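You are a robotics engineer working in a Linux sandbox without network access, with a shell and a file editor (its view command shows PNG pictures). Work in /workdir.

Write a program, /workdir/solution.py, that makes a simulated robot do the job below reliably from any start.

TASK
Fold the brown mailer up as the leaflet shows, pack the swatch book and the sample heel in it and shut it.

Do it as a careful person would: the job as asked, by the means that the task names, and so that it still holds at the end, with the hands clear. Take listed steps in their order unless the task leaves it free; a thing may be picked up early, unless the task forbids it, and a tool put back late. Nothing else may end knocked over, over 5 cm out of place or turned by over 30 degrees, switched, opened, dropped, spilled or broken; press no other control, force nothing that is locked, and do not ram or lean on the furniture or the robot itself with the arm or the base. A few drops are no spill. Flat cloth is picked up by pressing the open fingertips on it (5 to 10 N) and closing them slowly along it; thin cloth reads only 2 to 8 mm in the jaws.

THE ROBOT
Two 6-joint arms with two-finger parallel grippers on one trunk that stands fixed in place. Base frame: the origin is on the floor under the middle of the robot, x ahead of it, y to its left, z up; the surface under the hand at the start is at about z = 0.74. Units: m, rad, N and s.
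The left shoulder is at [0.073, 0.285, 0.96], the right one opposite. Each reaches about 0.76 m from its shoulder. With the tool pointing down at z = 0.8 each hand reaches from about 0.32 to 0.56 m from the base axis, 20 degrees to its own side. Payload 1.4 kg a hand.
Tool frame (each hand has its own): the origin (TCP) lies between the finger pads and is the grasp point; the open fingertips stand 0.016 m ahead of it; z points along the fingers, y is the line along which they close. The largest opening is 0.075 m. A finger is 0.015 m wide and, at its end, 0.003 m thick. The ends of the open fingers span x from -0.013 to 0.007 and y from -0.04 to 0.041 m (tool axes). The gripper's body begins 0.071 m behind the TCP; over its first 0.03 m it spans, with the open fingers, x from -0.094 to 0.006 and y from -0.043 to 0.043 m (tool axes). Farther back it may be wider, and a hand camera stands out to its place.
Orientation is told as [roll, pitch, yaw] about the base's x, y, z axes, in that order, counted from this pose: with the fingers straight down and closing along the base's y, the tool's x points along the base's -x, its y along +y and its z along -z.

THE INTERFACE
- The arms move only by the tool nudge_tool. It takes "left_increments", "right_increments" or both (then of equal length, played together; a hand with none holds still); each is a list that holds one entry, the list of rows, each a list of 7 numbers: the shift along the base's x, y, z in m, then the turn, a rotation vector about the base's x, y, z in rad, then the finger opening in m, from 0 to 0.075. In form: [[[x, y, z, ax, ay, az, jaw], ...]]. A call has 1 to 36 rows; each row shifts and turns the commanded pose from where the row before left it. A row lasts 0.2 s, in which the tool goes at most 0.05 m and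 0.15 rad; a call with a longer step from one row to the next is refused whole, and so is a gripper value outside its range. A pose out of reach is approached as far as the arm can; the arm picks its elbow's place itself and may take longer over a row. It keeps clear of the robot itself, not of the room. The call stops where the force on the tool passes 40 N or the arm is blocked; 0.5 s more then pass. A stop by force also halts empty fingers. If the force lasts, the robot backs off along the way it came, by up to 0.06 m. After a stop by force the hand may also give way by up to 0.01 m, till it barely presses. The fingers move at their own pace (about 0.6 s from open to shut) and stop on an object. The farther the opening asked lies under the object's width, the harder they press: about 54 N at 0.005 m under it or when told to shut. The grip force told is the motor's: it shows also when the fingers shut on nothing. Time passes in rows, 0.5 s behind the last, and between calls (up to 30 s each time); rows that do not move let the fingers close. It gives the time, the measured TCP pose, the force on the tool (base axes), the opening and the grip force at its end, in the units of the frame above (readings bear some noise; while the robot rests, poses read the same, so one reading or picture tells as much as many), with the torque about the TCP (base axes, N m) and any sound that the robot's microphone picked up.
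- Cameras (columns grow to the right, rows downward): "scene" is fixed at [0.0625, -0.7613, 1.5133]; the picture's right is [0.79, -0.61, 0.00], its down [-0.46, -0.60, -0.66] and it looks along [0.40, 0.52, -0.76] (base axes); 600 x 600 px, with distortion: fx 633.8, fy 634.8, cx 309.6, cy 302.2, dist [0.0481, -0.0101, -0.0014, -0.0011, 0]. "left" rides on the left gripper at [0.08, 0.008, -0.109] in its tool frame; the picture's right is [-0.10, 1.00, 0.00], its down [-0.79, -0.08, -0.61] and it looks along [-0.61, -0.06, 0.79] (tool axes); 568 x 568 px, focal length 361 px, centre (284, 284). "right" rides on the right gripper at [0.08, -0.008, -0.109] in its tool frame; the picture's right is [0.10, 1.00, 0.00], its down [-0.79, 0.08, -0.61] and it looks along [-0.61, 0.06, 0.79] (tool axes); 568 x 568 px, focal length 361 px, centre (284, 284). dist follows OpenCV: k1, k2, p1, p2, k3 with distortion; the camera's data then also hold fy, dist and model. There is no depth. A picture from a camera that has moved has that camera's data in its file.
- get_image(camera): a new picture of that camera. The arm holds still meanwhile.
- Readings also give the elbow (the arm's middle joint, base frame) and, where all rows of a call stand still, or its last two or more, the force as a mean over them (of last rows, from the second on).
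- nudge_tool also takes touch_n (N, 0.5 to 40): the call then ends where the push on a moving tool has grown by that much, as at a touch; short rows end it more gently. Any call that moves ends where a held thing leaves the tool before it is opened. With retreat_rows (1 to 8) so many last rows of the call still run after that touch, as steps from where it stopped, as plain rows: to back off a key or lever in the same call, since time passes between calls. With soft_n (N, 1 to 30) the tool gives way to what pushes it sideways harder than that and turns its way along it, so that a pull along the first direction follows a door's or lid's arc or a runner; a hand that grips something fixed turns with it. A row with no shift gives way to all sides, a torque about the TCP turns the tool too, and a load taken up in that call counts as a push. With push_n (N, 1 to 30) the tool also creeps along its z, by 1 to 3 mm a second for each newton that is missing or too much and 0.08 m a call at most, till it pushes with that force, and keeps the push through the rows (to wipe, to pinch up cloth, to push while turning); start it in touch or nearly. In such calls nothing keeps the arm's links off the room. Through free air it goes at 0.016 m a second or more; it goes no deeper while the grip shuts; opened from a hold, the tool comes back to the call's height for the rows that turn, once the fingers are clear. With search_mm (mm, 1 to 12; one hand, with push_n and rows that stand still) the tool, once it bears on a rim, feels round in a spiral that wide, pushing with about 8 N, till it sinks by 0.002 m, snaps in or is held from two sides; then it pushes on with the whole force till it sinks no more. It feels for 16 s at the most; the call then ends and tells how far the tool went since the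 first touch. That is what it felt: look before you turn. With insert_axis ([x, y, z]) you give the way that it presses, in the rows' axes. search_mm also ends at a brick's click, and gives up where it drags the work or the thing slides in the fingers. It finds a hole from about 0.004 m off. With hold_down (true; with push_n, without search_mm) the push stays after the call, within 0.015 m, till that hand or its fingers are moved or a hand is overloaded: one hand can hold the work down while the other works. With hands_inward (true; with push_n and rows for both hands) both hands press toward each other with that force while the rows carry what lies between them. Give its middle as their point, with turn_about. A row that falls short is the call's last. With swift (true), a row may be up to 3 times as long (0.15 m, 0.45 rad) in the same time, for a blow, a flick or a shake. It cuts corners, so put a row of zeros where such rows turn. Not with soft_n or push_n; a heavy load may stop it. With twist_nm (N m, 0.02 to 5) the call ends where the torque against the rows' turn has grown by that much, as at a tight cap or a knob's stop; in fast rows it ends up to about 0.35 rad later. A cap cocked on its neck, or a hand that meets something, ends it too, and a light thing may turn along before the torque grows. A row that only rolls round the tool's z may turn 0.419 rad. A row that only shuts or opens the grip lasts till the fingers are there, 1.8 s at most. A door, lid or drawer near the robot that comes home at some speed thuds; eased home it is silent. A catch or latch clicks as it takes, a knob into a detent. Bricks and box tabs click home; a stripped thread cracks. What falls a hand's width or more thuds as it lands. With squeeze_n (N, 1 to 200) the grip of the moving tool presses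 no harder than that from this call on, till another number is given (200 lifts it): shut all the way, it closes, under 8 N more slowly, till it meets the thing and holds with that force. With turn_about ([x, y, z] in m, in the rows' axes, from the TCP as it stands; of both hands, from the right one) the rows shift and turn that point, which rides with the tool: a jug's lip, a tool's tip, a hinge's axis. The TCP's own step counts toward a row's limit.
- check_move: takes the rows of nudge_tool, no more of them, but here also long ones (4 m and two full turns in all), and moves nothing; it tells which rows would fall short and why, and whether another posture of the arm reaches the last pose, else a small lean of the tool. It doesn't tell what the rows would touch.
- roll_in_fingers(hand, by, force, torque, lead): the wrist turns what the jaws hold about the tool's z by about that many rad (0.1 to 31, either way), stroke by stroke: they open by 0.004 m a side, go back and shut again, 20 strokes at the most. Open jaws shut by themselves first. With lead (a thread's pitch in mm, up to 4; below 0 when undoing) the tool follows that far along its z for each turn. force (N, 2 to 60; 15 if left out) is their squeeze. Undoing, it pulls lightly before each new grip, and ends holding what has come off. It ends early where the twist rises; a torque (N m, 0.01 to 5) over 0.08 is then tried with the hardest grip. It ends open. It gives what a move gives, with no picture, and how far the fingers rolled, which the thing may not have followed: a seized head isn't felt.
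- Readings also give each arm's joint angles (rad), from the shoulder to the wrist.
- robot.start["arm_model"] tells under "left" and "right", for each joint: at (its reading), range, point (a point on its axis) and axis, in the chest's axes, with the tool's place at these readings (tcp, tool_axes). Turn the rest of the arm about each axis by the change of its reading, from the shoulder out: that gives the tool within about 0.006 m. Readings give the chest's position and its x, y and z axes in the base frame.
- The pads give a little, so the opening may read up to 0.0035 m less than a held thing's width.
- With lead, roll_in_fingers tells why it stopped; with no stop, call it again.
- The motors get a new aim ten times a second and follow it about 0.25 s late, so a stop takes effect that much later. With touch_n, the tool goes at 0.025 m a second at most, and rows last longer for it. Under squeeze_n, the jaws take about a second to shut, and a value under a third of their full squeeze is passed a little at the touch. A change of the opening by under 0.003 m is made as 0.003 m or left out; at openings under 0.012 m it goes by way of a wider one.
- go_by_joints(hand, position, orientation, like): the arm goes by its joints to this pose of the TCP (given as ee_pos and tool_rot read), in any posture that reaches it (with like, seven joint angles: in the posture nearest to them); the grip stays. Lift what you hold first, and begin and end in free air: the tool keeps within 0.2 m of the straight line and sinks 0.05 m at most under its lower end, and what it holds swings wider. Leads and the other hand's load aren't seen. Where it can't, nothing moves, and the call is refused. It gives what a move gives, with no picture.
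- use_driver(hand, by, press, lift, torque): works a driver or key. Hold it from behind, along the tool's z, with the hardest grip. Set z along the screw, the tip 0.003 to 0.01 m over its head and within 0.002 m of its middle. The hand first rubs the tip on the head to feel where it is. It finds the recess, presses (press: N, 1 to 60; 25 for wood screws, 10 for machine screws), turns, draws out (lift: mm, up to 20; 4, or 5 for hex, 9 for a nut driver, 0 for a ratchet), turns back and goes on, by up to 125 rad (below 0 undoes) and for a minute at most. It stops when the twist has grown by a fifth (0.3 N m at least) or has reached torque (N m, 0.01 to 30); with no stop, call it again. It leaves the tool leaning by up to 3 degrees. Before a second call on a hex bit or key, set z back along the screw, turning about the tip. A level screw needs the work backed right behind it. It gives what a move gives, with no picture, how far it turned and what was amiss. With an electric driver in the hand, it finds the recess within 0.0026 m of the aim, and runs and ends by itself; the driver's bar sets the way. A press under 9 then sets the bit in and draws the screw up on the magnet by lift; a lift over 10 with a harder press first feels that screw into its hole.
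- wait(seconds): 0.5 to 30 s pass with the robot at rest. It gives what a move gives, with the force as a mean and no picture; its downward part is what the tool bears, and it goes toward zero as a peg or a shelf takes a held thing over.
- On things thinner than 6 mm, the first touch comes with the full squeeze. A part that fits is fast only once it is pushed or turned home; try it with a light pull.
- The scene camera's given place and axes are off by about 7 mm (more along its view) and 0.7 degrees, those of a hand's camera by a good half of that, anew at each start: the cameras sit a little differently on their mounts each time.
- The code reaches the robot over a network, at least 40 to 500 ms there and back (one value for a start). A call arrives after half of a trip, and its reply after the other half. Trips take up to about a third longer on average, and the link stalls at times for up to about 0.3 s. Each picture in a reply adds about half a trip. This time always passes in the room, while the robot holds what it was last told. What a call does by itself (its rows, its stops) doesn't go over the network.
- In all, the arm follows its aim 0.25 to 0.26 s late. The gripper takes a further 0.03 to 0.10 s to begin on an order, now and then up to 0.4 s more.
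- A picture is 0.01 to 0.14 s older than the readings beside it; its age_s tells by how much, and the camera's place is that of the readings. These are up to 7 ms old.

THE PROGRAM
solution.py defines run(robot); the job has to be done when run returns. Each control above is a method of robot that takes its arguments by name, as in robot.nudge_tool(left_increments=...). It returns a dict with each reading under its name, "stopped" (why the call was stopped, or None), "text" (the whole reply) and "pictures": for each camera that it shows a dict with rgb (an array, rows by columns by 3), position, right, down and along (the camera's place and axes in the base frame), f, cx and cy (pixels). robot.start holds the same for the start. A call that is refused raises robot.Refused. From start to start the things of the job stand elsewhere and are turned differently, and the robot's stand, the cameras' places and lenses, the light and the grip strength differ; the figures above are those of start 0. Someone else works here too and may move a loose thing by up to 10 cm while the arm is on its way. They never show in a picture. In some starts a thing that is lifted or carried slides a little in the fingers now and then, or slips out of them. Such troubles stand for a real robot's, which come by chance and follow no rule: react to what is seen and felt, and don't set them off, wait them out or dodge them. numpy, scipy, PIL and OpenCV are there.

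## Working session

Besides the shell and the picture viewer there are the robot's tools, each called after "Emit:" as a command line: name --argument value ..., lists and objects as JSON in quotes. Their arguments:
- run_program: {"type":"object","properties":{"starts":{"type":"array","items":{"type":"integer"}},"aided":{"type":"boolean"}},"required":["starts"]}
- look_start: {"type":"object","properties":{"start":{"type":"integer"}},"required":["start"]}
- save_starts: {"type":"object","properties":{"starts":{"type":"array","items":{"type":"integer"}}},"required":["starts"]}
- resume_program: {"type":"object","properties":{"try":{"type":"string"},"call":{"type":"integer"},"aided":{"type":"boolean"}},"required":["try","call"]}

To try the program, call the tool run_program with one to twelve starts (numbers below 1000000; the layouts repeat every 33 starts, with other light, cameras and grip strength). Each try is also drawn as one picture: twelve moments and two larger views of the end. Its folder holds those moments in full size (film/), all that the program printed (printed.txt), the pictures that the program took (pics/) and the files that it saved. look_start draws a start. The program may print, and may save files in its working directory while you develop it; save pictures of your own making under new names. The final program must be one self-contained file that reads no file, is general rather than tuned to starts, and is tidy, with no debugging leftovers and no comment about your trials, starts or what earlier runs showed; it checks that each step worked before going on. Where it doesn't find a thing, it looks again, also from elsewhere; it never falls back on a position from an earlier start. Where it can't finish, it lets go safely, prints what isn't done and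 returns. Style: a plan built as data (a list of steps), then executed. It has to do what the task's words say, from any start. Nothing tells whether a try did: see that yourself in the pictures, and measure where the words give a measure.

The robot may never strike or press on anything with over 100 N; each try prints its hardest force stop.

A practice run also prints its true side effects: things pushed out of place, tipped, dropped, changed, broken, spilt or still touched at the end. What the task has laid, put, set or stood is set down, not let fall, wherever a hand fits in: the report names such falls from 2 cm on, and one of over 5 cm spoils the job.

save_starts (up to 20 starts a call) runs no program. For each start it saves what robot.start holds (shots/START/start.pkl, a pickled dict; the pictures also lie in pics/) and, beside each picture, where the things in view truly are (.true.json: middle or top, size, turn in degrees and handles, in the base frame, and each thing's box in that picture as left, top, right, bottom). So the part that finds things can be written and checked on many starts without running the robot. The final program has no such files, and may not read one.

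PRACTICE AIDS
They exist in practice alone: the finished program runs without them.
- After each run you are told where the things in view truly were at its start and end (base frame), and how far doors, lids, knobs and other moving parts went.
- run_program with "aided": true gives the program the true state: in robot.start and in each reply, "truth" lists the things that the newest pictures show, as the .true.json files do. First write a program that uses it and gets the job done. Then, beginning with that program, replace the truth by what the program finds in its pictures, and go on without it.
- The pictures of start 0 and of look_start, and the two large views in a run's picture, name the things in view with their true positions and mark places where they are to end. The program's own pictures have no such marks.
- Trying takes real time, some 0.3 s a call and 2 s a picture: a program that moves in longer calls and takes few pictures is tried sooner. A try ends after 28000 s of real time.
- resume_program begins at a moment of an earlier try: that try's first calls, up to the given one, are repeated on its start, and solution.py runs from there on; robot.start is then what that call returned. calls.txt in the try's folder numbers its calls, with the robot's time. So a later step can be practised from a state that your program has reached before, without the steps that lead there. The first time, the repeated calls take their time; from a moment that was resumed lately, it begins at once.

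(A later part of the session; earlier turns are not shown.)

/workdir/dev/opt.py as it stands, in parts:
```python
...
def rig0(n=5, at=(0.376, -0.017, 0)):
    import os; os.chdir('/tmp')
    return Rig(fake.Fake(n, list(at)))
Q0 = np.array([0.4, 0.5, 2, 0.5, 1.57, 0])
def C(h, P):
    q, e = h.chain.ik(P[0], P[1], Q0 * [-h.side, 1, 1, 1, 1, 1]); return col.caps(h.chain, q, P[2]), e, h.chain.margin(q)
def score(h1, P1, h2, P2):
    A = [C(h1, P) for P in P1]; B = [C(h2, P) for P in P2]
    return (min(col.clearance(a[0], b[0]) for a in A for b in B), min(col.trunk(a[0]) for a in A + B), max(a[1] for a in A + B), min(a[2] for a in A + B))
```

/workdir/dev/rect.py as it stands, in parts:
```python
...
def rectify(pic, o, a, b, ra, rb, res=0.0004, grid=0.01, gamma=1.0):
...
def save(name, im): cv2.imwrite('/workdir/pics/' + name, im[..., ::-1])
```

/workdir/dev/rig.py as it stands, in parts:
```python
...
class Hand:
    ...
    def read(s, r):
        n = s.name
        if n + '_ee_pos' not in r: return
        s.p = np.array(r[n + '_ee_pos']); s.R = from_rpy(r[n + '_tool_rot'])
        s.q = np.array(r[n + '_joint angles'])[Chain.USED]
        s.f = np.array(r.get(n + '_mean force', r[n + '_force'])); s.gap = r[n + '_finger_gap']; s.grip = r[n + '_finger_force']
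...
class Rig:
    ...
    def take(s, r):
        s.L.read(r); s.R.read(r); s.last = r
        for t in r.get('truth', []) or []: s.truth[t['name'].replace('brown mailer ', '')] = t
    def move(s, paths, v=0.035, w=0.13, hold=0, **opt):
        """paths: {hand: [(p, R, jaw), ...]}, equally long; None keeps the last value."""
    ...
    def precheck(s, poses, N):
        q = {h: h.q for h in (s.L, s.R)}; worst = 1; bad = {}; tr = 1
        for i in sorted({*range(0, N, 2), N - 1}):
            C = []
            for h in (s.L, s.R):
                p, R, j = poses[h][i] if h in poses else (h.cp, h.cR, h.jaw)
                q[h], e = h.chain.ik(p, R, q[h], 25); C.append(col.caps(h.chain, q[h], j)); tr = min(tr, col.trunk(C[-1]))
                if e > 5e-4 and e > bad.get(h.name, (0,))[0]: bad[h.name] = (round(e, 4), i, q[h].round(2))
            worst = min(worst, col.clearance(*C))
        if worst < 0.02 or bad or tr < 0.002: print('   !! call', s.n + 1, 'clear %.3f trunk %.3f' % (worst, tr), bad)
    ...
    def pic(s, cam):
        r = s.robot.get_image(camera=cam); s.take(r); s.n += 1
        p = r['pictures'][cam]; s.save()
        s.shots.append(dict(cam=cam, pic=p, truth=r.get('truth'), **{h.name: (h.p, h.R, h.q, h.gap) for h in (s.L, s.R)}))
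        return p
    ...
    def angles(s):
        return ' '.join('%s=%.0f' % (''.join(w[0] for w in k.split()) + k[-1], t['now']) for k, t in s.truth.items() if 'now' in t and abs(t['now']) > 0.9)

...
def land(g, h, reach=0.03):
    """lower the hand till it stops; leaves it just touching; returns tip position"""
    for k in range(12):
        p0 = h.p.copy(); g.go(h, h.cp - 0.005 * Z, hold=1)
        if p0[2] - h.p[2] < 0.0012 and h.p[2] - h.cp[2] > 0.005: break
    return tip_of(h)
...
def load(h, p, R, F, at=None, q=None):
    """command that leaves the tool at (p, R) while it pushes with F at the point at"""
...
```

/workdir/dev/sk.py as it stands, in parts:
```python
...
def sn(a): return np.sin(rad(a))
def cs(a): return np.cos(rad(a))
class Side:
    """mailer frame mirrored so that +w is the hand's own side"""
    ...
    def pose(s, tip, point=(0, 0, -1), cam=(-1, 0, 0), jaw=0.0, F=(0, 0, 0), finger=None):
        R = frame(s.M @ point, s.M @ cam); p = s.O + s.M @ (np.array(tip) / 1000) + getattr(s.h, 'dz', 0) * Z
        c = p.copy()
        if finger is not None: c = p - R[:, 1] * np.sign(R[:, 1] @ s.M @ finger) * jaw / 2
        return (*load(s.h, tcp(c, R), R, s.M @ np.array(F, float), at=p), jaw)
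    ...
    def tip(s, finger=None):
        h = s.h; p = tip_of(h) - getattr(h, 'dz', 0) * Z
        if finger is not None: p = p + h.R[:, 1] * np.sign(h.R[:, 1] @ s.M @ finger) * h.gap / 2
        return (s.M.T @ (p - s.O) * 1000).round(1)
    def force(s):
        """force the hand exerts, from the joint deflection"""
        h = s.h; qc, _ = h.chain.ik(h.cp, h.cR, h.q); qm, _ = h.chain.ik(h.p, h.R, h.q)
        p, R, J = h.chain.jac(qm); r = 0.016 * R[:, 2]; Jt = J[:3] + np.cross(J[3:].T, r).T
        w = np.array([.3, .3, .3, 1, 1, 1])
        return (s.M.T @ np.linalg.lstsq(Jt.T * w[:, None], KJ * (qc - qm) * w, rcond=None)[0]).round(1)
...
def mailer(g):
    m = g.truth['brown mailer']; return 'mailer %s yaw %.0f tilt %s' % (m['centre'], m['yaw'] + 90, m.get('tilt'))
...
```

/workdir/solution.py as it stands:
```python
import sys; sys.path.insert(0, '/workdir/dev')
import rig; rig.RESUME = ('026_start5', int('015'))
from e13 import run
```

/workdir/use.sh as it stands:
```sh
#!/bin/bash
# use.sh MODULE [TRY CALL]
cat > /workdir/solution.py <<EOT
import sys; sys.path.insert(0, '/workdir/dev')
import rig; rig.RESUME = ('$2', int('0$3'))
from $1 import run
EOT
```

```bash
cd /workdir; cat dev/e13.py dev/e7.py dev/opt.py dev/col.py; ls start0/pics; ls pics
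```

```text
from w import *
def run(robot):
    g = Rig(robot); L, R = g.L, g.R
    front_pass(g, L, 0, 40); release(g, L); print('rest', g.angles(), mailer(g), g.n)
    front_pass(g, L, max(3, ang(g, 'front wall')), 40); release(g, L); print('rest', g.angles(), mailer(g), g.n)
from sk import *
def setup(g):
    L, R = g.L, g.R
    park(g, L, R); g.pic('scene')
    shift_book(g, (0.33, 0.35)); drag(g, (0.37, 0)); park(g, L, R); g.pic('scene'); print(mailer(g), g.n)
def run(robot):
    g = Rig(robot); L, R = g.L, g.R
    setup(g); print('setup', g.n)
    l, r = Side(g, L), Side(g, R)
    hold = lambda u, v, z, f: l.pose((u, v, z), (-0.35, -0.6, -1), (-1, 0.7, 0), 0, (-0.1 * f, 0, -f))
    def rep(tag):
        g.pic('right'); t = r.tip(); f = r.force(); print(tag, t, f, 'M %.2f' % ((f[0] * t[2] - (f[2] - 1) * (t[0] + 64)) / 1000), g.angles(), mailer(g)[7:], g.n)
    def pad(th, h=0, up=0, rr=63, over=0, t=-0.08, lat=0):
        return r.pose((-64 - rr * cs(th) - 3, 35, rr * sn(th) - over), (t, lat, -1), (0, 1, 0), 0.0, (h, -0.1 * h, up))
    g.move({L: [hold(18, -10, 40, 0)], R: [pad(0, rr=83, over=-50)]}, hold=1)
    g.move({L: [hold(18, -10, 3, 0), hold(18, -10, 3, 18)], R: [pad(0, rr=83, over=-10)]}, v=0.01, hold=2)
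    land(g, R); R.dz = r.tip()[2] / 1000
    g.move({R: [pad(0, 0, -2, 83), pad(0, 0, -2, 38)]}, v=0.004, hold=1); print('slid', R.dz, r.tip(), r.force())
    g.move({R: [pad(0, 9, -3)]}, v=0.004, hold=1)
    g.move({R: [pad(5, 9, 1), pad(12, 9, 2), pad(22, 9, 2)]}, v=0.002, hold=1); rep(22)
    g.move({R: [pad(32, 8, 1.5)]}, v=0.002, hold=1); rep(32)
    g.move({R: [pad(25, 3, -1), pad(10, 0, 0, 75, 8)]}, v=0.006, hold=2); rep('rel')
    g.move({R: [pad(10, 1, 0, 63, 8, 0.1, -0.2), pad(10, 7, 0, 63, 8, 0.1, -0.2), pad(30, 7, 1.5, 63, 8, 0.1, -0.2), pad(45, 5, 1.5, 63, 8, 0.1, -0.2)]}, v=0.004, hold=1); rep(45)
    g.move({R: [pad(60, 4, 1.5, 63, 8, 0.1, -0.3)]}, v=0.004, hold=1); rep(60)
    g.move({R: [pad(45, 0, 0, 63, 8, 0.1, -0.3), pad(25, 0, 0, 75, 20, 0.1, -0.3)]}, v=0.006, hold=2); rep('rel')
    g.move({L: [hold(18, -10, 3, 0), hold(18, -10, 20, 0), hold(55, 20, 20, 0), hold(55, 20, 3, 0), hold(55, 20, 3, 14)]}, v=0.015, hold=1)
    for th, t in ((45, 0.1), (70, 0.1), (90, 0.1), (110, 0.1), (130, 0), (150, 0), (170, 0)):
        g.move({R: [pad(th, 2, 0, 63, 15, t, -0.3) if th < 80 else r.pose((-64 - 50 * cs(th) - 5 * sn(th), 45, 50 * sn(th) - 5 * cs(th)), (t, -0.3, -1), (0, 1, 0), 0, 3 * np.array([sn(th), 0, cs(th)]))]}, v=0.008, hold=2); rep(th)
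    g.move({R: [r.pose((-40, 45, 70), (0, -0.3, -1), (0, 1, 0)), r.pose((-100, 45, 90), (0, -0.3, -1), (0, 1, 0))]}, v=0.01, hold=3); rep('rel')
"""offline helpers: clearance of pose pairs"""
from sk import *
import fake
def rig0(n=5, at=(0.376, -0.017, 0)):
    import os; os.chdir('/tmp')
    return Rig(fake.Fake(n, list(at)))
Q0 = np.array([0.4, 0.5, 2, 0.5, 1.57, 0])
def C(h, P):
    q, e = h.chain.ik(P[0], P[1], Q0 * [-h.side, 1, 1, 1, 1, 1]); return col.caps(h.chain, q, P[2]), e, h.chain.margin(q)
def score(h1, P1, h2, P2):
    A = [C(h1, P) for P in P1]; B = [C(h2, P) for P in P2]
    return (min(col.clearance(a[0], b[0]) for a in A for b in B), min(col.trunk(a[0]) for a in A + B), max(a[1] for a in A + B), min(a[2] for a in A + B))
"""convex-part model of the arms, for planning only"""
from kin import *
import os, json, itertools
X0 = dict(tipx=-.01, tipy=.003, bx=-.085, by=.03, bz=-.052, cx=.007, fz=-.071, fr=.004,
          ox0=-.094, ox1=.006, oy=.043, oz0=-.071, oz1=-.101, orad=.004,
          mr=.03, mz=-.15, camx=.095, camz=-.12, camr=.022, sr=.01,
          j5a=.06, j5b=-.06, j5r=.03, j5z=-.17, wy=.03, wr=.035, eo=.07, fo=0., far=.04, lr=.03, uar=.04,
          tx=.12, tz=.93, tz0=.8)
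X = json.load(open('/workdir/dev/col.json')) if os.path.exists('/workdir/dev/col.json') else dict(X0)
def links(C, q):
    p, R, P, A = C.fk(q, True); n = A[1]; pl = lambda Y: Y - n * ((Y - P[0]) @ n)
    return dict(p=p, R=R, S=pl(P[1]), E=pl(P[2]), W=pl(P[3]), n=n, a5=A[4])
def parts(K, jaw, x=None):
    """K: dict of arrays with a leading sample axis -> vertices (n, parts, 12, 3), radii"""
    x = x or X; j = np.asarray(jaw) / 2; o = 0 * j
    def T(pts): return K['p'][:, None] + np.einsum('nij,nkj->nki', K['R'], np.stack([np.stack([a + o, b + o, c + o], -1) for a, b, c in pts], 1))
    L = []
    for g in (1, -1):
        L.append((T([(a, g * (j + b), z) for z, xa, yb in ((.016, x['tipx'], x['tipy']), (x['bz'], x['bx'], x['by']), (x['fz'], x['bx'], x['by'])) for a in (xa, x['cx']) for b in (0, yb)]), x['fr']))
    L.append((T(list(itertools.product((x['ox0'], x['ox1']), (x['oy'], -x['oy']), (x['oz0'], x['oz1'])))), x['orad']))
    L.append((T([(-.044, 0, -.11), (-.044, 0, x['mz'])]), x['mr']))
    L.append((T([(x['camx'], 0, x['camz'])]), x['camr'])); L.append((T([(x['camx'], 0, x['camz']), (-.044, 0, -.13)]), x['sr']))
    c5 = T([(-.044, 0, x['j5z'])])[:, 0]; W, E, n = K['W'], K['E'], K['n']; f = (W - E) / np.linalg.norm(W - E, axis=1)[:, None]; up = np.cross(f, n)
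    S = lambda *a: np.stack(a, 1)
    L += [(S(c5 - K['a5'] * x['j5a'], c5 - K['a5'] * x['j5b']), x['j5r']), (S(W + n * x['wy'], W - n * x['wy']), x['wr']), (S(E + up * x['eo'], W + up * x['fo']), x['far']),
          (S(W, c5 - K['a5'] * x['j5a']), x['lr']), (S(K['S'], E), x['uar'])]
    return np.stack([v[:, np.arange(12) % v.shape[1]] for v, r in L], 1), np.array([r for v, r in L])
def gilbert(A, B, it=40):
    """distance between the hulls of A and B, (m, k, 3) each"""
    i = np.arange(len(A)); v = A.mean(1) - B.mean(1); best = np.zeros(len(A))
    for _ in range(it):
        w = A[i, np.einsum('mkj,mj->mk', A, v).argmin(1)] - B[i, np.einsum('mkj,mj->mk', B, v).argmax(1)]
        best = np.maximum(best, (w * v).sum(1) / (np.linalg.norm(v, axis=1) + 1e-12))
        d = w - v; v = v + d * np.clip(-(v * d).sum(1) / ((d * d).sum(1) + 1e-15), 0, 1)[:, None]
    return (np.linalg.norm(v, axis=1) + best) / 2
def caps(C, q, jaw):
    V, r = parts({k: v[None] for k, v in links(C, q).items()}, np.array([jaw])); return V[0], r
def clearance(A, B, which=False):
    (a, r), (b, s) = A, B; i, j = np.divmod(np.arange(len(r) * len(s)), len(s))
    d = gilbert(a[i], b[j], 25) - r[i] - s[j]
    return (d.min(), i[d.argmin()], j[d.argmin()]) if which else d.min()
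def trunk_box(x=None):
    x = x or X; return np.array(list(itertools.product((-.1, x['tx']), (-.45, .45), (x['tz0'], x['tz']))))
def trunk(A):
    a, r = A; return (gilbert(a[:8], np.repeat(trunk_box()[None], 8, 0), 40) - r[:8]).min()
000_left.json
000_left.png
000_right.json
000_right.png
000_scene.json
000_scene.png
all0.png
all1.png
leaf.png
m.png
```

View /workdir/start0/pics/000_scene.png

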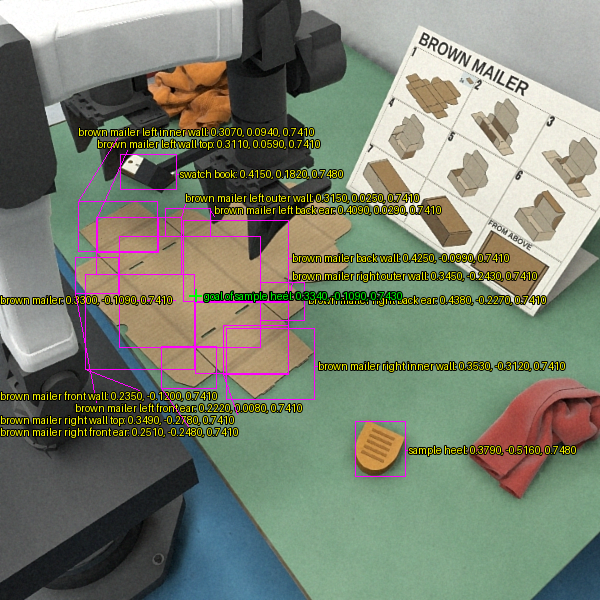

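```bash
cd /workdir; which gcc cc g++ clang; python3 -c "import mujoco" 2>&1 | tail -1; cat dev/fake.py | head -60
cat > dev/e14.py <<'EOF'
from sk import *
def run(robot):
    g = Rig(robot); L, R = g.L, g.R; H = (L, R)
    S = {h: Side(g, h) for h in H}
    def pad(h, th, f=0, up=0, rr=131, over=0, t=0.08):
        return S[h].pose((0, 103.5 + rr * cs(th) + 3, rr * sn(th) - over), (0.0, t, -1), (-1, 0, 0), 0.0, (0, -f, up))
    def rep(tag): print(tag, *[(S[h].tip()[1:], S[h].force()[1:]) for h in H], g.angles(), g.n, mailer(g)[7:])
    g.move({h: [pad(h, 0, rr=155, over=-50), pad(h, 0, rr=155, over=-12)] for h in H}, hold=1)
    for h in H: land(g, h); h.dz = S[h].tip()[2] / 1000
    print('dz', L.dz, R.dz)
    g.move({h: [pad(h, 0, 0, -2, 155), pad(h, 0, 0, -2, 131), pad(h, 0, 7, -2)] for h in H}, v=0.004, hold=1); rep('slid')
    for a in (5, 12, 20, 30, 45, 60):
        g.move({h: [pad(h, a, 7 if a < 25 else 5, 1)] for h in H}, v=0.003, hold=1); rep(a)
    g.pic('scene')
EOF
./use.sh e14 026_start5 15
```

```text
"""dry run: python3 fake.py MODULE START [x y yawdeg]"""
from rig import *
import sys, importlib, os
class Fake:
    class Refused(Exception): pass
    def __init__(s, n, at=None):
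        s.start = pickle.load(open(f'/workdir/shots/{n}/start.pkl', 'rb')); T = {}
        for c in ('scene', 'left', 'right'):
            for t in json.load(open(f'/workdir/shots/{n}/pics/000_{c}.true.json'))['things']: T[t['name']] = t
        if at: T['brown mailer'].update(centre=[at[0], at[1], 0.741], yaw=at[2] - 90)
        s.start['truth'] = list(T.values()); s.H = {n: Hand(n, s.start, s.start['arm_model'][n]) for n in ('left', 'right')}
    def reply(s):
        r = dict(s.start, stopped=None, text=''); r.pop('arm_model')
        for n, h in s.H.items():
            p = h.cp.copy(); low = min((p + h.cR @ [0, k * h.jaw / 2, 0.016])[2] for k in (1, -1)); p[2] += max(0, 0.74 - low)
            h.q, e = h.chain.ik(p, h.cR, h.q)
            r.update({n + '_ee_pos': p, n + '_tool_rot': to_rpy(h.cR), n + '_joint angles': np.insert(h.q, 2, 0), n + '_finger_gap': h.jaw})
        return {k: v for k, v in r.items() if k in ('stopped', 'text', 'truth', 'pictures', 'clock') or k.startswith(('left_', 'right_'))}
    def nudge_tool(s, **k):
        for n, h in s.H.items():
            for w in k.get(n + '_increments', [[]])[0]:
                h.cp = h.cp + w[:3]; h.cR = rot(w[3:6]) @ h.cR; h.jaw = w[6]; h.q, e = h.chain.ik(h.cp, h.cR, h.q, 3)
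        return s.reply()
    def get_image(s, camera): return s.reply()
    def wait(s, seconds): return s.reply()
if __name__ == '__main__':
    os.chdir('/tmp'); importlib.import_module(sys.argv[1]).run(Fake(int(sys.argv[2]), [float(x) for x in sys.argv[3:]]))which: no gcc in (/usr/local/sbin:/usr/local/bin:/usr/sbin:/usr/bin:/sbin:/bin)
which: no cc in (/usr/local/sbin:/usr/local/bin:/usr/sbin:/usr/bin:/sbin:/bin)
which: no g++ in (/usr/local/sbin:/usr/local/bin:/usr/sbin:/usr/bin:/sbin:/bin)
which: no clang in (/usr/local/sbin:/usr/local/bin:/usr/sbin:/usr/bin:/sbin:/bin)
```

Emit:
resume_program --try "026_start5" --call 15 --aided true

```text
start 5: the program ran to its end; ended at 62 s after 18 calls; force stops 0; side effects: none; picture: runs/039_start5/film.png
truly, at the start (base frame, m): brown mailer middle [0.395, -0.087, 0.741], turned -88.0 degrees; swatch book middle [0.324, 0.266, 0.748], turned 124.0 degrees; brown mailer inside top [0.399, -0.087, 0.743], turned -88.0 degrees; sample heel middle [0.369, -0.461, 0.748], turned 30.0 degrees; brown mailer left front ear middle [0.297, 0.039, 0.741], turned to -0.0 degrees (shut 90.0, open 0.0); brown mailer left wall top middle [0.39, 0.083, 0.741], turned to 0.0 degrees (shut 90.0, open 0.0); brown mailer left outer wall middle [0.391, 0.048, 0.741], turned to 0.0 degrees (shut 90.0, open 0.0); brown mailer left inner wall middle [0.389, 0.117, 0.741], turned to 0.0 degrees (shut 90.0, open 0.0); brown mailer right front ear middle [0.305, -0.218, 0.741], turned to -0.0 degrees (shut 90.0, open 0.0); brown mailer left back ear middle [0.485, 0.045, 0.741], turned to 0.0 degrees (shut 90.0, open 0.0); brown mailer right outer wall middle [0.4, -0.222, 0.741], turned to 0.0 degrees (shut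 90.0, open 0.0); brown mailer right wall top middle [0.401, -0.257, 0.741], turned to 0.0 degrees (shut 90.0, open 0.0); brown mailer right inner wall middle [0.402, -0.291, 0.741], turned to 0.0 degrees (shut 90.0, open 0.0); brown mailer front wall middle [0.3, -0.09, 0.741], turned to 0.0 degrees (shut 90.0, open 0.0); brown mailer right back ear middle [0.494, -0.212, 0.741], turned to 0.0 degrees (shut 90.0, open 0.0); brown mailer back wall middle [0.491, -0.084, 0.741], turned to -0.0 degrees (shut 90.0, open 0.0)
truly, at the end (base frame, m): brown mailer middle [0.377, -0.021, 0.742], turned -90.0 degrees; swatch book middle [0.335, 0.349, 0.748], turned 179.0 degrees; brown mailer inside top [0.381, -0.021, 0.743], turned -90.0 degrees; sample heel middle [0.369, -0.461, 0.748], turned 30.0 degrees; brown mailer right outer wall middle [0.378, -0.156, 0.742], turned to 0.2 degrees (shut 90.0, open 0.0); brown mailer right wall top middle [0.378, -0.191, 0.742], turned to -0.2 degrees (shut 90.0, open 0.0); brown mailer left wall top middle [0.377, 0.149, 0.742], turned to -0.3 degrees (shut 90.0, open 0.0); brown mailer left outer wall middle [0.377, 0.114, 0.742], turned to 0.2 degrees (shut 90.0, open 0.0); brown mailer right inner wall middle [0.378, -0.225, 0.742], turned to 0.0 degrees (shut 90.0, open 0.0); brown mailer left inner wall middle [0.377, 0.183, 0.742], turned to -0.2 degrees (shut 90.0, open 0.0); brown mailer right back ear middle [0.472, -0.149, 0.742], turned to 0.1 degrees (shut 90.0, open 0.0); brown mailer left back ear middle [0.471, 0.108, 0.742], turned to 0.2 degrees (shut 90.0, open 0.0); brown mailer right front ear middle [0.283, -0.149, 0.742], turned to 0.1 degrees (shut 90.0, open 0.0); brown mailer left front ear middle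 [0.283, 0.108, 0.742], turned to 0.2 degrees (shut 90.0, open 0.0); brown mailer back wall middle [0.473, -0.021, 0.742], turned to -0.0 degrees (shut 90.0, open 0.0); brown mailer front wall middle [0.282, -0.021, 0.742], turned to 0.0 degrees (shut 90.0, open 0.0)
truly, parts that move: brown mailer left front ear turns from 90 (shut) to 0 (open) degrees: -0 at the start, -0 to 0.2 on the way, 0.2 at the end; brown mailer left wall top turns from 90 (shut) to 0 (open) degrees: 0 at the start, -0.3 to 5.9 on the way, -0.3 at the end; brown mailer left outer wall turns from 90 (shut) to 0 (open) degrees: 0 at the start, 0 to 5.8 on the way, 0.2 at the end; brown mailer left inner wall turns from 90 (shut) to 0 (open) degrees: 0 at the start, -0.2 to 5.5 on the way, -0.2 at the end; brown mailer right front ear turns from 90 (shut) to 0 (open) degrees: -0 at the start, -0 to 0.1 on the way, 0.1 at the end; brown mailer left back ear turns from 90 (shut) to 0 (open) degrees: 0 at the start, 0 to 0.2 on the way, 0.2 at the end; brown mailer right outer wall turns from 90 (shut) to 0 (open) degrees: 0 at the start, 0 to 5.1 on the way, 0.2 at the end; brown mailer right wall top turns from 90 (shut) to 0 (open) degrees: 0 at the start, -0.2 to 5.9 on the way, -0.2 at the end
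dz -0.0022 -0.0017
slid (array([231.1,   0.8]), array([-5.7, -2.4])) (array([229.1,   0.7]), array([-5.3, -2.5]))  26 [0.376, -0.016, 0.742] yaw 0 tilt 0
5 (array([230.1,  11.4]), array([-5.6,  1. ])) (array([229.4,   9.8]), array([-5.4,  1.9])) lwtp=2 lowl=2 liwl=2 rowl=2 rwtp=2 riwl=2 27 [0.377, -0.016, 0.742] yaw 0 tilt 0
12 (array([227.1,  27. ]), array([-5.5,  1.2])) (array([226.3,  25.5]), array([-5.2,  1.9])) lwtp=6 lowl=6 liwl=6 rowl=5 rwtp=6 riwl=6 28 [0.377, -0.016, 0.741] yaw 0 tilt 0
20 (array([203.1,  44.4]), array([-1.3,  1.8])) (array([203.8,  43.2]), array([-1.2,  2.1]))  29 [0.377, -0.021, 0.742] yaw 0 tilt 0
30 (array([196.1,  64.8]), array([0. , 1.9])) (array([196.2,  64.5]), array([0.2, 1.9]))  30 [0.377, -0.021, 0.742] yaw 0 tilt 0
45 (array([174.5,  92.3]), array([0.1, 1.7])) (array([174.5,  91.9]), array([0.2, 1.6]))  31 [0.377, -0.021, 0.742] yaw 0 tilt 0
60 (array([146.5, 117.7]), array([-0.1, -0.3])) (array([146.9, 115. ]), array([0.2, 0.8]))  32 [0.377, -0.021, 0.742] yaw 0 tilt 0
```

```bash
cd /workdir
cat dev/rect.py; python3 - <<'EOF'
import pickle,numpy as np
S=pickle.load(open('/workdir/runs/004_start0/shots.pkl','rb'))
for s in S: print(s['cam'], np.round(s['pic']['position'],3), np.round(s['pic']['along'],2))
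EOF
```

```text
from rig import *
import cv2
def project(pic, P):
    d = np.asarray(P, float) - pic['position']
    x = d @ pic['right']; y = d @ pic['down']; z = d @ pic['along']
    x = x / z; y = y / z
    if 'dist' in pic:
        k1, k2, p1, p2, k3 = pic['dist']; r2 = x * x + y * y; k = 1 + r2 * (k1 + r2 * (k2 + r2 * k3))
        x, y = x * k + 2 * p1 * x * y + p2 * (r2 + 2 * x * x), y * k + p1 * (r2 + 2 * y * y) + 2 * p2 * x * y
    return np.stack([pic['cx'] + pic['f'] * x, pic['cy'] + pic.get('fy', pic['f']) * y], -1)
def rectify(pic, o, a, b, ra, rb, res=0.0004, grid=0.01, gamma=1.0):
    A = np.arange(ra[0], ra[1], res); B = np.arange(rb[0], rb[1], res)
    P = o + A[None, :, None] * a + B[:, None, None] * b
    uv = project(pic, P).astype(np.float32) - 0.5
    im = cv2.remap(pic['rgb'], uv[..., 0], uv[..., 1], cv2.INTER_CUBIC)
    im = (255 * (im / 255.0) ** gamma).astype(np.uint8)
    if grid:
        ov = im.copy()
        for k in range(int(np.ceil(ra[0] / grid)), int(ra[1] / grid) + 1):
            x = int(round((k * grid - ra[0]) / res)); cv2.line(ov, (x, 0), (x, len(B)), (255, 0, 0) if k % 5 == 0 else (0, 0, 255), 1)
            if k % 2 == 0: cv2.putText(ov, str(round(k * grid * 1000)), (x + 1, 10), 0, 0.35, (0, 0, 0))
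        for k in range(int(np.ceil(rb[0] / grid)), int(rb[1] / grid) + 1):
            y = int(round((k * grid - rb[0]) / res)); cv2.line(ov, (0, y), (len(A), y), (255, 0, 0) if k % 5 == 0 else (0, 0, 255), 1)
            if k % 2 == 0: cv2.putText(ov, str(round(k * grid * 1000)), (1, y - 1), 0, 0.35, (0, 0, 0))
        im = cv2.addWeighted(im, 0.55, ov, 0.45, 0)
    return im
def save(name, im): cv2.imwrite('/workdir/pics/' + name, im[..., ::-1])
scene [ 0.062 -0.761  1.513] [ 0.4   0.52 -0.76]
right [ 0.417 -0.208  0.95 ] [ 0.5   0.06 -0.86]
right [ 0.3   -0.286  0.95 ] [ 0.42  0.06 -0.91]
right [ 0.22  -0.227  0.95 ] [ 0.35  0.06 -0.93]
left [0.219 0.331 1.107] [ 0.61 -0.05 -0.79]
right [ 0.278 -0.13   1.028] [ 0.61  0.07 -0.79]
left [0.219 0.331 1.107] [ 0.61 -0.05 -0.79]
right [ 0.279 -0.129  1.028] [ 0.61  0.06 -0.79]
left [0.219 0.331 1.107] [ 0.61 -0.05 -0.79]
left [0.219 0.331 1.107] [ 0.61 -0.05 -0.79]
left [0.219 0.331 1.107] [ 0.61 -0.05 -0.79]
left [0.219 0.331 1.107] [ 0.61 -0.05 -0.79]
left [0.219 0.331 1.107] [ 0.61 -0.05 -0.79]
left [0.219 0.331 1.107] [ 0.61 -0.05 -0.79]
```

```bash
cd /workdir; cat > dev/t12.py <<'EOF'
from rect import *
S=pickle.load(open('/workdir/runs/004_start0/shots.pkl','rb'))
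T=json.load(open('/workdir/shots/0/pics/000_scene.true.json'))['things']
m=[t for t in T if t['name']=='brown mailer'][0]; a=np.radians(m['yaw']+90)
U=np.array([np.cos(a),np.sin(a),0]);V=np.array([-np.sin(a),np.cos(a),0]);O=np.array([*m['centre'][:2],0.743])
ims=[rectify(S[i]['pic'],O,U,-V,ra,(0.0,0.25),res=0.00035,grid=0,gamma=0.8) for i,ra in ((3,(-0.15,0.07)),(1,(0.05,0.33)))]
save('m.png',np.hstack(ims))
EOF
python3 dev/t12.py
```

```text
(no output)
```

View /workdir/pics/m.png

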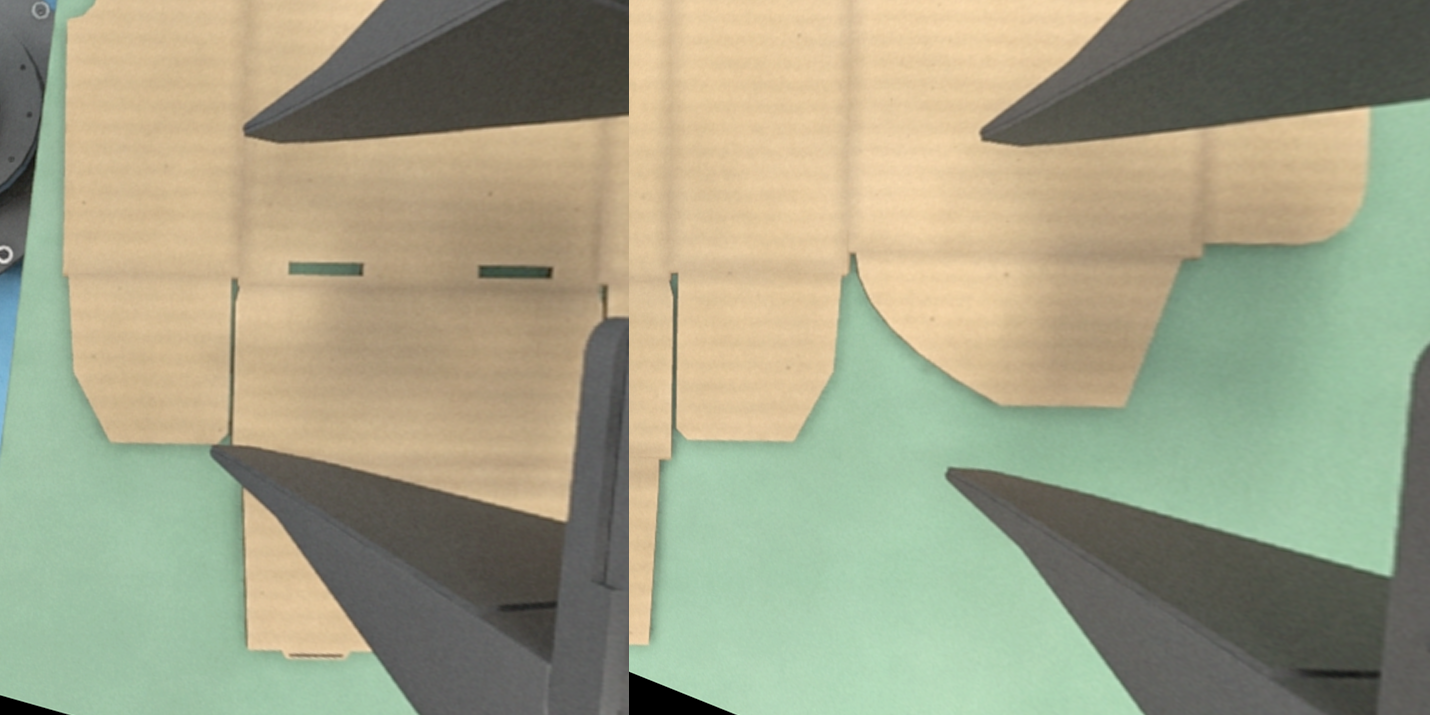

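```bash
cd /workdir
cat > dev/e14.py <<'EOF'
from sk import *
def run(robot):
    g = Rig(robot); L, R = g.L, g.R; H = (L, R)
    S = {h: Side(g, h) for h in H}
    def pad(h, th, f=0, up=0, rr=61, over=0, t=0.08):
        ga = max(th / 2, th - 22)
        return S[h].pose((0, 170 + rr * cs(th) + 3, rr * sn(th) - over), (0.0, t, -1), (-1, 0, 0), 0.0, (0, -f * cs(ga), up - f * sn(ga)))
    def rep(tag): print(tag, *[(S[h].tip()[1:], S[h].force()[1:]) for h in H], g.angles(), g.n, g.truth['brown mailer']['centre'][1:])
    g.move({h: [pad(h, 0, rr=85, over=-50), pad(h, 0, rr=85, over=-12)] for h in H}, hold=1)
    for h in H: land(g, h); h.dz = S[h].tip()[2] / 1000
    g.move({h: [pad(h, 0, 0, -2, 85), pad(h, 0, 0, -2, 61), pad(h, 0, 11, -2)] for h in H}, v=0.005, hold=1); rep('slid')
    for a in (8, 16, 26, 38, 50, 65, 80):
        g.move({h: [pad(h, a, 11, 1)] for h in H}, v=0.003, hold=1); rep(a)
    g.move({h: [pad(h, 60, 0, 0, 61), pad(h, 40, 0, 0, 100)] for h in H}, v=0.01, hold=2); rep('rest')
EOF
sed -i 's/^np.set_printoptions.*/np.set_printoptions(precision=4, suppress=True, linewidth=200)\nimport builtins\n_print = builtins.print\ndef print(*a): _print(*[" ".join(map(str, x)) if isinstance(x, tuple) else x for x in a])/' dev/rig.py
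./use.sh e14 026_start5 15
```

```text
(no output)
```

Emit:
resume_program --try "026_start5" --call 15 --aided true

```text
start 5: the program ran to its end; ended at 61 s after 19 calls; force stops 0; side effects: none; picture: runs/040_start5/film.png
truly, at the start (base frame, m): brown mailer middle [0.395, -0.087, 0.741], turned -88.0 degrees; swatch book middle [0.324, 0.266, 0.748], turned 124.0 degrees; brown mailer inside top [0.399, -0.087, 0.743], turned -88.0 degrees; sample heel middle [0.369, -0.461, 0.748], turned 30.0 degrees; brown mailer left front ear middle [0.297, 0.039, 0.741], turned to -0.0 degrees (shut 90.0, open 0.0); brown mailer left wall top middle [0.39, 0.083, 0.741], turned to 0.0 degrees (shut 90.0, open 0.0); brown mailer left outer wall middle [0.391, 0.048, 0.741], turned to 0.0 degrees (shut 90.0, open 0.0); brown mailer left inner wall middle [0.389, 0.117, 0.741], turned to 0.0 degrees (shut 90.0, open 0.0); brown mailer right front ear middle [0.305, -0.218, 0.741], turned to -0.0 degrees (shut 90.0, open 0.0); brown mailer left back ear middle [0.485, 0.045, 0.741], turned to 0.0 degrees (shut 90.0, open 0.0); brown mailer right outer wall middle [0.4, -0.222, 0.741], turned to 0.0 degrees (shut 90.0, open 0.0); brown mailer right wall top middle [0.401, -0.257, 0.741], turned to 0.0 degrees (shut 90.0, open 0.0); brown mailer right inner wall middle [0.402, -0.291, 0.741], turned to 0.0 degrees (shut 90.0, open 0.0); brown mailer front wall middle [0.3, -0.09, 0.741], turned to 0.0 degrees (shut 90.0, open 0.0); brown mailer right back ear middle [0.494, -0.212, 0.741], turned to 0.0 degrees (shut 90.0, open 0.0); brown mailer back wall middle [0.491, -0.084, 0.741], turned to -0.0 degrees (shut 90.0, open 0.0)
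truly, at the end (base frame, m): brown mailer middle [0.374, -0.015, 0.742], turned -90.0 degrees; swatch book middle [0.335, 0.349, 0.748], turned 179.0 degrees; brown mailer inside top [0.378, -0.015, 0.743], turned -90.0 degrees; sample heel middle [0.369, -0.461, 0.748], turned 30.0 degrees; brown mailer left inner wall middle [0.376, 0.182, 0.762], turned to 38.2 degrees (shut 90.0, open 0.0); brown mailer right inner wall middle [0.372, -0.214, 0.759], turned to 31.7 degrees (shut 90.0, open 0.0); brown mailer left wall top middle [0.375, 0.155, 0.742], turned to 1.0 degrees (shut 90.0, open 0.0); brown mailer right wall top middle [0.372, -0.185, 0.742], turned to 0.7 degrees (shut 90.0, open 0.0); brown mailer left outer wall middle [0.375, 0.12, 0.742], turned to 0.4 degrees (shut 90.0, open 0.0); brown mailer right outer wall middle [0.373, -0.15, 0.742], turned to 0.3 degrees (shut 90.0, open 0.0); brown mailer left back ear middle [0.469, 0.113, 0.742], turned to 0.0 degrees (shut 90.0, open 0.0); brown mailer left front ear middle [0.281, 0.114, 0.742], turned to 0.0 degrees (shut 90.0, open 0.0); brown mailer right back ear middle [0.467, -0.145, 0.742], turned to 0.0 degrees (shut 90.0, open 0.0); brown mailer right front ear middle [0.279, -0.143, 0.742], turned to 0.0 degrees (shut 90.0, open 0.0); brown mailer left lid wing middle [0.566, 0.099, 0.742], turned to 0.0 degrees (shut 90.0, open 0.0); brown mailer right lid wing middle [0.564, -0.132, 0.742], turned to 0.0 degrees (shut 90.0, open 0.0)
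truly, parts that move: brown mailer left front ear turns from 90 (shut) to 0 (open) degrees: -0 at the start, -0 to -0 on the way, 0 at the end; brown mailer left wall top turns from 90 (shut) to 0 (open) degrees: 0 at the start, 0 to 14.8 on the way, 1 at the end; brown mailer left outer wall turns from 90 (shut) to 0 (open) degrees: 0 at the start, 0 to 0.4 on the way, 0.4 at the end; brown mailer left inner wall turns from 90 (shut) to 0 (open) degrees: 0 at the start, 0 to 70.8 on the way, 38.2 at the end; brown mailer right front ear turns from 90 (shut) to 0 (open) degrees: -0 at the start, -0 to -0 on the way, 0 at the end; brown mailer left back ear turns from 90 (shut) to 0 (open) degrees: 0 at the start, 0 to 0 on the way, 0 at the end; brown mailer right outer wall turns from 90 (shut) to 0 (open) degrees: 0 at the start, 0 to 0.3 on the way, 0.3 at the end; brown mailer right wall top turns from 90 (shut) to 0 (open) degrees: 0 at the start, 0 to 14.9 on the way, 0.7 at the end
slid [229.4   0.7] [-10.1  -2.4] [227.7   0.8] [-9.7 -2.6]  26 [-0.016, 0.742]
8 [228.7   7.9] [-10.    0.5] [228.   5.] [-9.8  2.3] lwtp=3 liwl=3 rwtp=2 riwl=2 27 [-0.016, 0.741]
16 [226.9  15.8] [-9.9 -0. ] [226.4  14.3] [-9.8  0.9] lwtp=7 liwl=7 rwtp=6 riwl=6 28 [-0.017, 0.741]
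26 [224.4  25. ] [-10.   -0.5] [223.   23.9] [-9.7  0.1] lwtp=11 liwl=11 rwtp=10 riwl=10 29 [-0.016, 0.741]
38 [218.4  36.2] [-9.9 -1.9] [217.5  34.5] [-9.6 -0.9] lwtp=15 liwl=18 rwtp=15 riwl=17 30 [-0.016, 0.741]
50 [210.9  45.7] [-9.5 -3.5] [210.6  43.5] [-9.4 -2.4] lwtp=15 liwl=30 rwtp=15 riwl=28 31 [-0.016, 0.741]
65 [200.5  53.5] [-8.3 -5.6] [199.7  52.6] [-8.2 -4.9] lwtp=11 liwl=47 rwtp=12 riwl=45 32 [-0.016, 0.741]
80 [182.9  59.3] [-5.7 -7.8] [184.6  58.6] [-6.  -7.4] lwtp=7 liwl=71 rwtp=7 riwl=66 33 [-0.016, 0.742]
rest [248.6  63.5] [0.1 0.2] [250.1  61.1] [-0.3  1.8] lwtp=1 liwl=38 riwl=32 34 [-0.015, 0.742]
```

```bash
cd /workdir
cat > dev/e15.py <<'EOF'
from sk import *
def run(robot):
    g = Rig(robot); L, R = g.L, g.R; H = (L, R)
    S = {h: Side(g, h) for h in H}
    def pad(h, th, rr=48, f=2.5):
        return S[h].pose((0, 171 + rr * cs(th) + 4 * sn(th), rr * sn(th) - 4 * cs(th)), (0.0, -0.15, -1), (-1, 0, 0), 0.0, (0, -f * sn(th), f * cs(th)))
    def rep(tag): print(tag, *[(S[h].tip()[1:], S[h].force()[1:]) for h in H], g.angles(), g.n)
    g.move({h: [S[h].pose((0, 250, 20))] for h in H})
    g.move({h: [pad(h, 45, 60), pad(h, 70)] for h in H}, v=0.01)
    lo = 70
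    for a, wait in ((95, 0), (95, 20), (115, 0), (135, 0), (155, 0), (175, 0)):
        g.move({h: [pad(h, t) for t in np.linspace(lo, a, 5)] for h in H}, v=0.01, hold=2)
        if wait: g.take(robot.wait(seconds=wait)); g.n += 1
        rep(a); lo = a * 0.45
        g.move({h: [pad(h, t, 55 if t > 70 else 75, 0) for t in np.linspace(a, lo, 6)] for h in H}, v=0.015, hold=2); print('   rest', g.angles())
    g.take(robot.wait(seconds=30)); print('later', g.angles())
EOF
./use.sh e15 040_start5 34
```

```text
(no output)
```

Emit:
resume_program --try "040_start5" --call 34 --aided true

```text
start 5: the program ran to its end; ended at 152 s after 16 calls; force stops 0; side effects: none; picture: runs/041_start5/film.png
truly, at the start (base frame, m): brown mailer middle [0.395, -0.087, 0.741], turned -88.0 degrees; swatch book middle [0.324, 0.266, 0.748], turned 124.0 degrees; brown mailer inside top [0.399, -0.087, 0.743], turned -88.0 degrees; sample heel middle [0.369, -0.461, 0.748], turned 30.0 degrees; brown mailer left front ear middle [0.297, 0.039, 0.741], turned to -0.0 degrees (shut 90.0, open 0.0); brown mailer left wall top middle [0.39, 0.083, 0.741], turned to 0.0 degrees (shut 90.0, open 0.0); brown mailer left outer wall middle [0.391, 0.048, 0.741], turned to 0.0 degrees (shut 90.0, open 0.0); brown mailer left inner wall middle [0.389, 0.117, 0.741], turned to 0.0 degrees (shut 90.0, open 0.0); brown mailer right front ear middle [0.305, -0.218, 0.741], turned to -0.0 degrees (shut 90.0, open 0.0); brown mailer left back ear middle [0.485, 0.045, 0.741], turned to 0.0 degrees (shut 90.0, open 0.0); brown mailer right outer wall middle [0.4, -0.222, 0.741], turned to 0.0 degrees (shut 90.0, open 0.0); brown mailer right wall top middle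 [0.401, -0.257, 0.741], turned to 0.0 degrees (shut 90.0, open 0.0); brown mailer right inner wall middle [0.402, -0.291, 0.741], turned to 0.0 degrees (shut 90.0, open 0.0); brown mailer front wall middle [0.3, -0.09, 0.741], turned to 0.0 degrees (shut 90.0, open 0.0); brown mailer right back ear middle [0.494, -0.212, 0.741], turned to 0.0 degrees (shut 90.0, open 0.0); brown mailer back wall middle [0.491, -0.084, 0.741], turned to -0.0 degrees (shut 90.0, open 0.0)
truly, at the end (base frame, m): brown mailer middle [0.394, -0.115, 0.742], turned -85.0 degrees; swatch book middle [0.335, 0.349, 0.748], turned 179.0 degrees; brown mailer inside top [0.398, -0.115, 0.743], turned -85.0 degrees; brown mailer right outer wall middle [0.407, -0.249, 0.742], turned to -0.0 degrees (shut 90.0, open 0.0); brown mailer right front ear middle [0.313, -0.252, 0.742], turned to 0.1 degrees (shut 90.0, open 0.0); brown mailer right wall top middle [0.41, -0.284, 0.742], turned to 0.8 degrees (shut 90.0, open 0.0); brown mailer left inner wall middle [0.376, 0.078, 0.764], turned to 48.3 degrees (shut 90.0, open 0.0); brown mailer right inner wall middle [0.413, -0.314, 0.758], turned to 31.2 degrees (shut 90.0, open 0.0); brown mailer front wall middle [0.299, -0.124, 0.742], turned to 0.0 degrees (shut 90.0, open 0.0); brown mailer left wall top middle [0.378, 0.054, 0.742], turned to -0.7 degrees (shut 90.0, open 0.0); brown mailer right back ear middle [0.5, -0.234, 0.742], turned to 0.0 degrees (shut 90.0, open 0.0); brown mailer back wall middle [0.489, -0.106, 0.742], turned to -0.0 degrees (shut 90.0, open 0.0); brown mailer left outer wall middle [0.382, 0.019, 0.742], turned to 0.1 degrees (shut 90.0, open 0.0); brown mailer left back ear middle [0.476, 0.022, 0.742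], turned to 0.0 degrees (shut 90.0, open 0.0); brown mailer left front ear middle [0.288, 0.004, 0.742], turned to 0.0 degrees (shut 90.0, open 0.0); brown mailer right lid wing middle [0.595, -0.212, 0.742], turned to 0.0 degrees (shut 90.0, open 0.0)
truly, parts that move: brown mailer left front ear turns from 90 (shut) to 0 (open) degrees: -0 at the start, -0 to -0 on the way, 0 at the end; brown mailer left wall top turns from 90 (shut) to 0 (open) degrees: 0 at the start, -0.9 to 14.8 on the way, -0.7 at the end; brown mailer left outer wall turns from 90 (shut) to 0 (open) degrees: 0 at the start, 0 to 5.4 on the way, 0.1 at the end; brown mailer left inner wall turns from 90 (shut) to 0 (open) degrees: 0 at the start, 0 to 112.2 on the way, 48.3 at the end; brown mailer right front ear turns from 90 (shut) to 0 (open) degrees: -0 at the start, -0 to 0.1 on the way, 0.1 at the end; brown mailer left back ear turns from 90 (shut) to 0 (open) degrees: 0 at the start, 0 to 0 on the way, 0 at the end; brown mailer right outer wall turns from 90 (shut) to 0 (open) degrees: 0 at the start, 0 to 0.3 on the way, -0 at the end; brown mailer right wall top turns from 90 (shut) to 0 (open) degrees: 0 at the start, 0 to 14.9 on the way, 0.8 at the end
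95 [168.   52.2] [-2.2 -2.1] [174.8  49.7] [-3.4 -1.4] lwtp=11 lowl=5 liwl=112 rwtp=5 riwl=51 37
   rest lwtp=1 liwl=57 riwl=32
95 [162.2  51.7] [-0.8 -1. ] [159.6  47.9] [0.3 1.2] lwtp=2 lowl=2 liwl=63 riwl=31 40
   rest lwtp=1 liwl=57 riwl=31
115 [146.9  47.6] [-0.8 -1.5] [145.1  45.1] [0.  0.2] lwtp=2 liwl=62 riwl=31 42
   rest lwtp=1 liwl=57 riwl=31
135 [135.3  38.4] [-0.8 -2.1] [134.3  33.8] [0.1 0.6] liwl=56 riwl=31 44
   rest liwl=56 riwl=31
155 [128.4  22.6] [-0.7 -1.6] [125.2  19.8] [0.4 0.5] liwl=46 riwl=31 46
   rest liwl=46 riwl=31
175 [129.    6.8] [-1.  -2.4] [124.9   5.3] [-0.  -0.9] liwl=44 riwl=31 48
   rest liwl=48 riwl=31
later liwl=48 riwl=31
```

```bash
cd /workdir
python3 - <<'EOF'
import re
s=open('/workdir/dev/rig.py').read()
s=s.replace("p, R, j = poses[h][i] if h in poses else (h.cp, h.cR, h.jaw)","p, R, j = poses[h][i] if h in poses else (h.p, h.R, h.jaw)")
open('/workdir/dev/rig.py','w').write(s)
EOF
cat > dev/t13.py <<'EOF'
from opt import *
import itertools
g=rig0(); L,R=g.L,g.R; l,r=Side(g,L),Side(g,R); L.q=Q0*[-1,1,1,1,1,1]; R.q=Q0.copy()
def push(th,f,hinge,rr,w,lean,ga):
    return r.pose((hinge-rr*cs(th)-3,w,rr*sn(th)),(-0.08,-lean,-1),(0,1,0),0,(f*cs(ga),0,-f*sn(ga)))
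res=[]
for name,hu,P in (('front',(25,40),lambda w,le:[push(0,15,-64,63,w,le,0),push(17,15,-64,63,w,le,0),push(40,12,-64,63,w,le,20),push(60,11,-64,63,w,le,40)]),
               ('back',(95,),lambda w,le:[push(0,9,64,191,w,le,0),push(20,9,64,191,w,le,8),push(38,8,64,191,w,le,28)])):
  res=[]
  for u,hw,pu,pw,cam,w,le in itertools.product(hu,(-10,20),(-0.2,-0.5),(-0.4,-0.8),((-1,0,0),(-1,1,0),(0,1,0)),(25,45),(0,0.25)):
    Hh=[l.pose((u,hw,3),(pu,pw,-1),cam,0,F) for F in ((0,0,0),)]
    sc=score(L,Hh,R,P(w,le)); Hc=C(L,l.pose((u,hw,3),(pu,pw,-1),cam,0,(-6,0,-24)))
    res.append((round(sc[0],3),round(sc[1],3),round(max(sc[2],Hc[1]),4),round(min(sc[3],Hc[2]),2),u,hw,pu,pw,cam,w,le))
  res=[x for x in res if x[2]<1e-3]
  res.sort(reverse=True); print(name,len(res))
  for x in res[:5]+[x for x in res if x[5]==-10 and x[10]==0][:5]: print(x)
EOF
cd dev; python3 t13.py 2>&1 | grep -v IK | sed 's/np.float64//g'
```

```text
front 152
0.001 0.028 0.0 0.51 25 20 -0.5 -0.8 (-1, 1, 0) 45 0.25
0.001 0.028 0.0 0.42 40 20 -0.5 -0.8 (-1, 1, 0) 45 0.25
-0.0 0.028 0.0 0.89 25 -10 -0.2 -0.8 (0, 1, 0) 45 0.25
-0.0 0.028 0.0 0.88 25 20 -0.2 -0.8 (0, 1, 0) 45 0.25
-0.0 0.028 0.0 0.88 25 -10 -0.2 -0.8 (-1, 1, 0) 45 0.25
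-0.0 0.027 0.0 0.88 25 -10 -0.2 -0.8 (0, 1, 0) 45 0
-0.0 0.027 0.0 0.88 25 -10 -0.2 -0.8 (-1, 1, 0) 45 0
0.0 0.027 0.0 0.87 25 -10 -0.2 -0.8 (-1, 0, 0) 45 0
-0.0 0.027 0.0 0.85 40 -10 -0.2 -0.8 (0, 1, 0) 45 0
-0.0 0.027 0.0 0.83 40 -10 -0.2 -0.8 (-1, 1, 0) 45 0
back 32
0.038 0.02 0.0 0.58 95 20 -0.2 -0.8 (-1, 1, 0) 45 0.25
0.038 0.02 0.0 0.58 95 20 -0.2 -0.8 (-1, 1, 0) 25 0.25
0.037 0.02 0.0 0.54 95 -10 -0.2 -0.8 (-1, 1, 0) 45 0.25
0.033 0.02 0.0 0.54 95 -10 -0.2 -0.8 (-1, 1, 0) 25 0.25
0.032 0.02 0.0 0.59 95 20 -0.2 -0.8 (-1, 0, 0) 45 0.25
0.023 0.019 0.0 0.54 95 -10 -0.2 -0.8 (-1, 1, 0) 45 0
0.01 0.019 0.0 0.54 95 -10 -0.2 -0.8 (-1, 1, 0) 25 0
0.009 0.019 0.0 0.61 95 -10 -0.2 -0.8 (0, 1, 0) 45 0
0.005 0.019 0.0 0.58 95 -10 -0.2 -0.8 (0, 1, 0) 25 0
0.004 0.019 0.0 0.55 95 -10 -0.2 -0.8 (-1, 0, 0) 45 0
```

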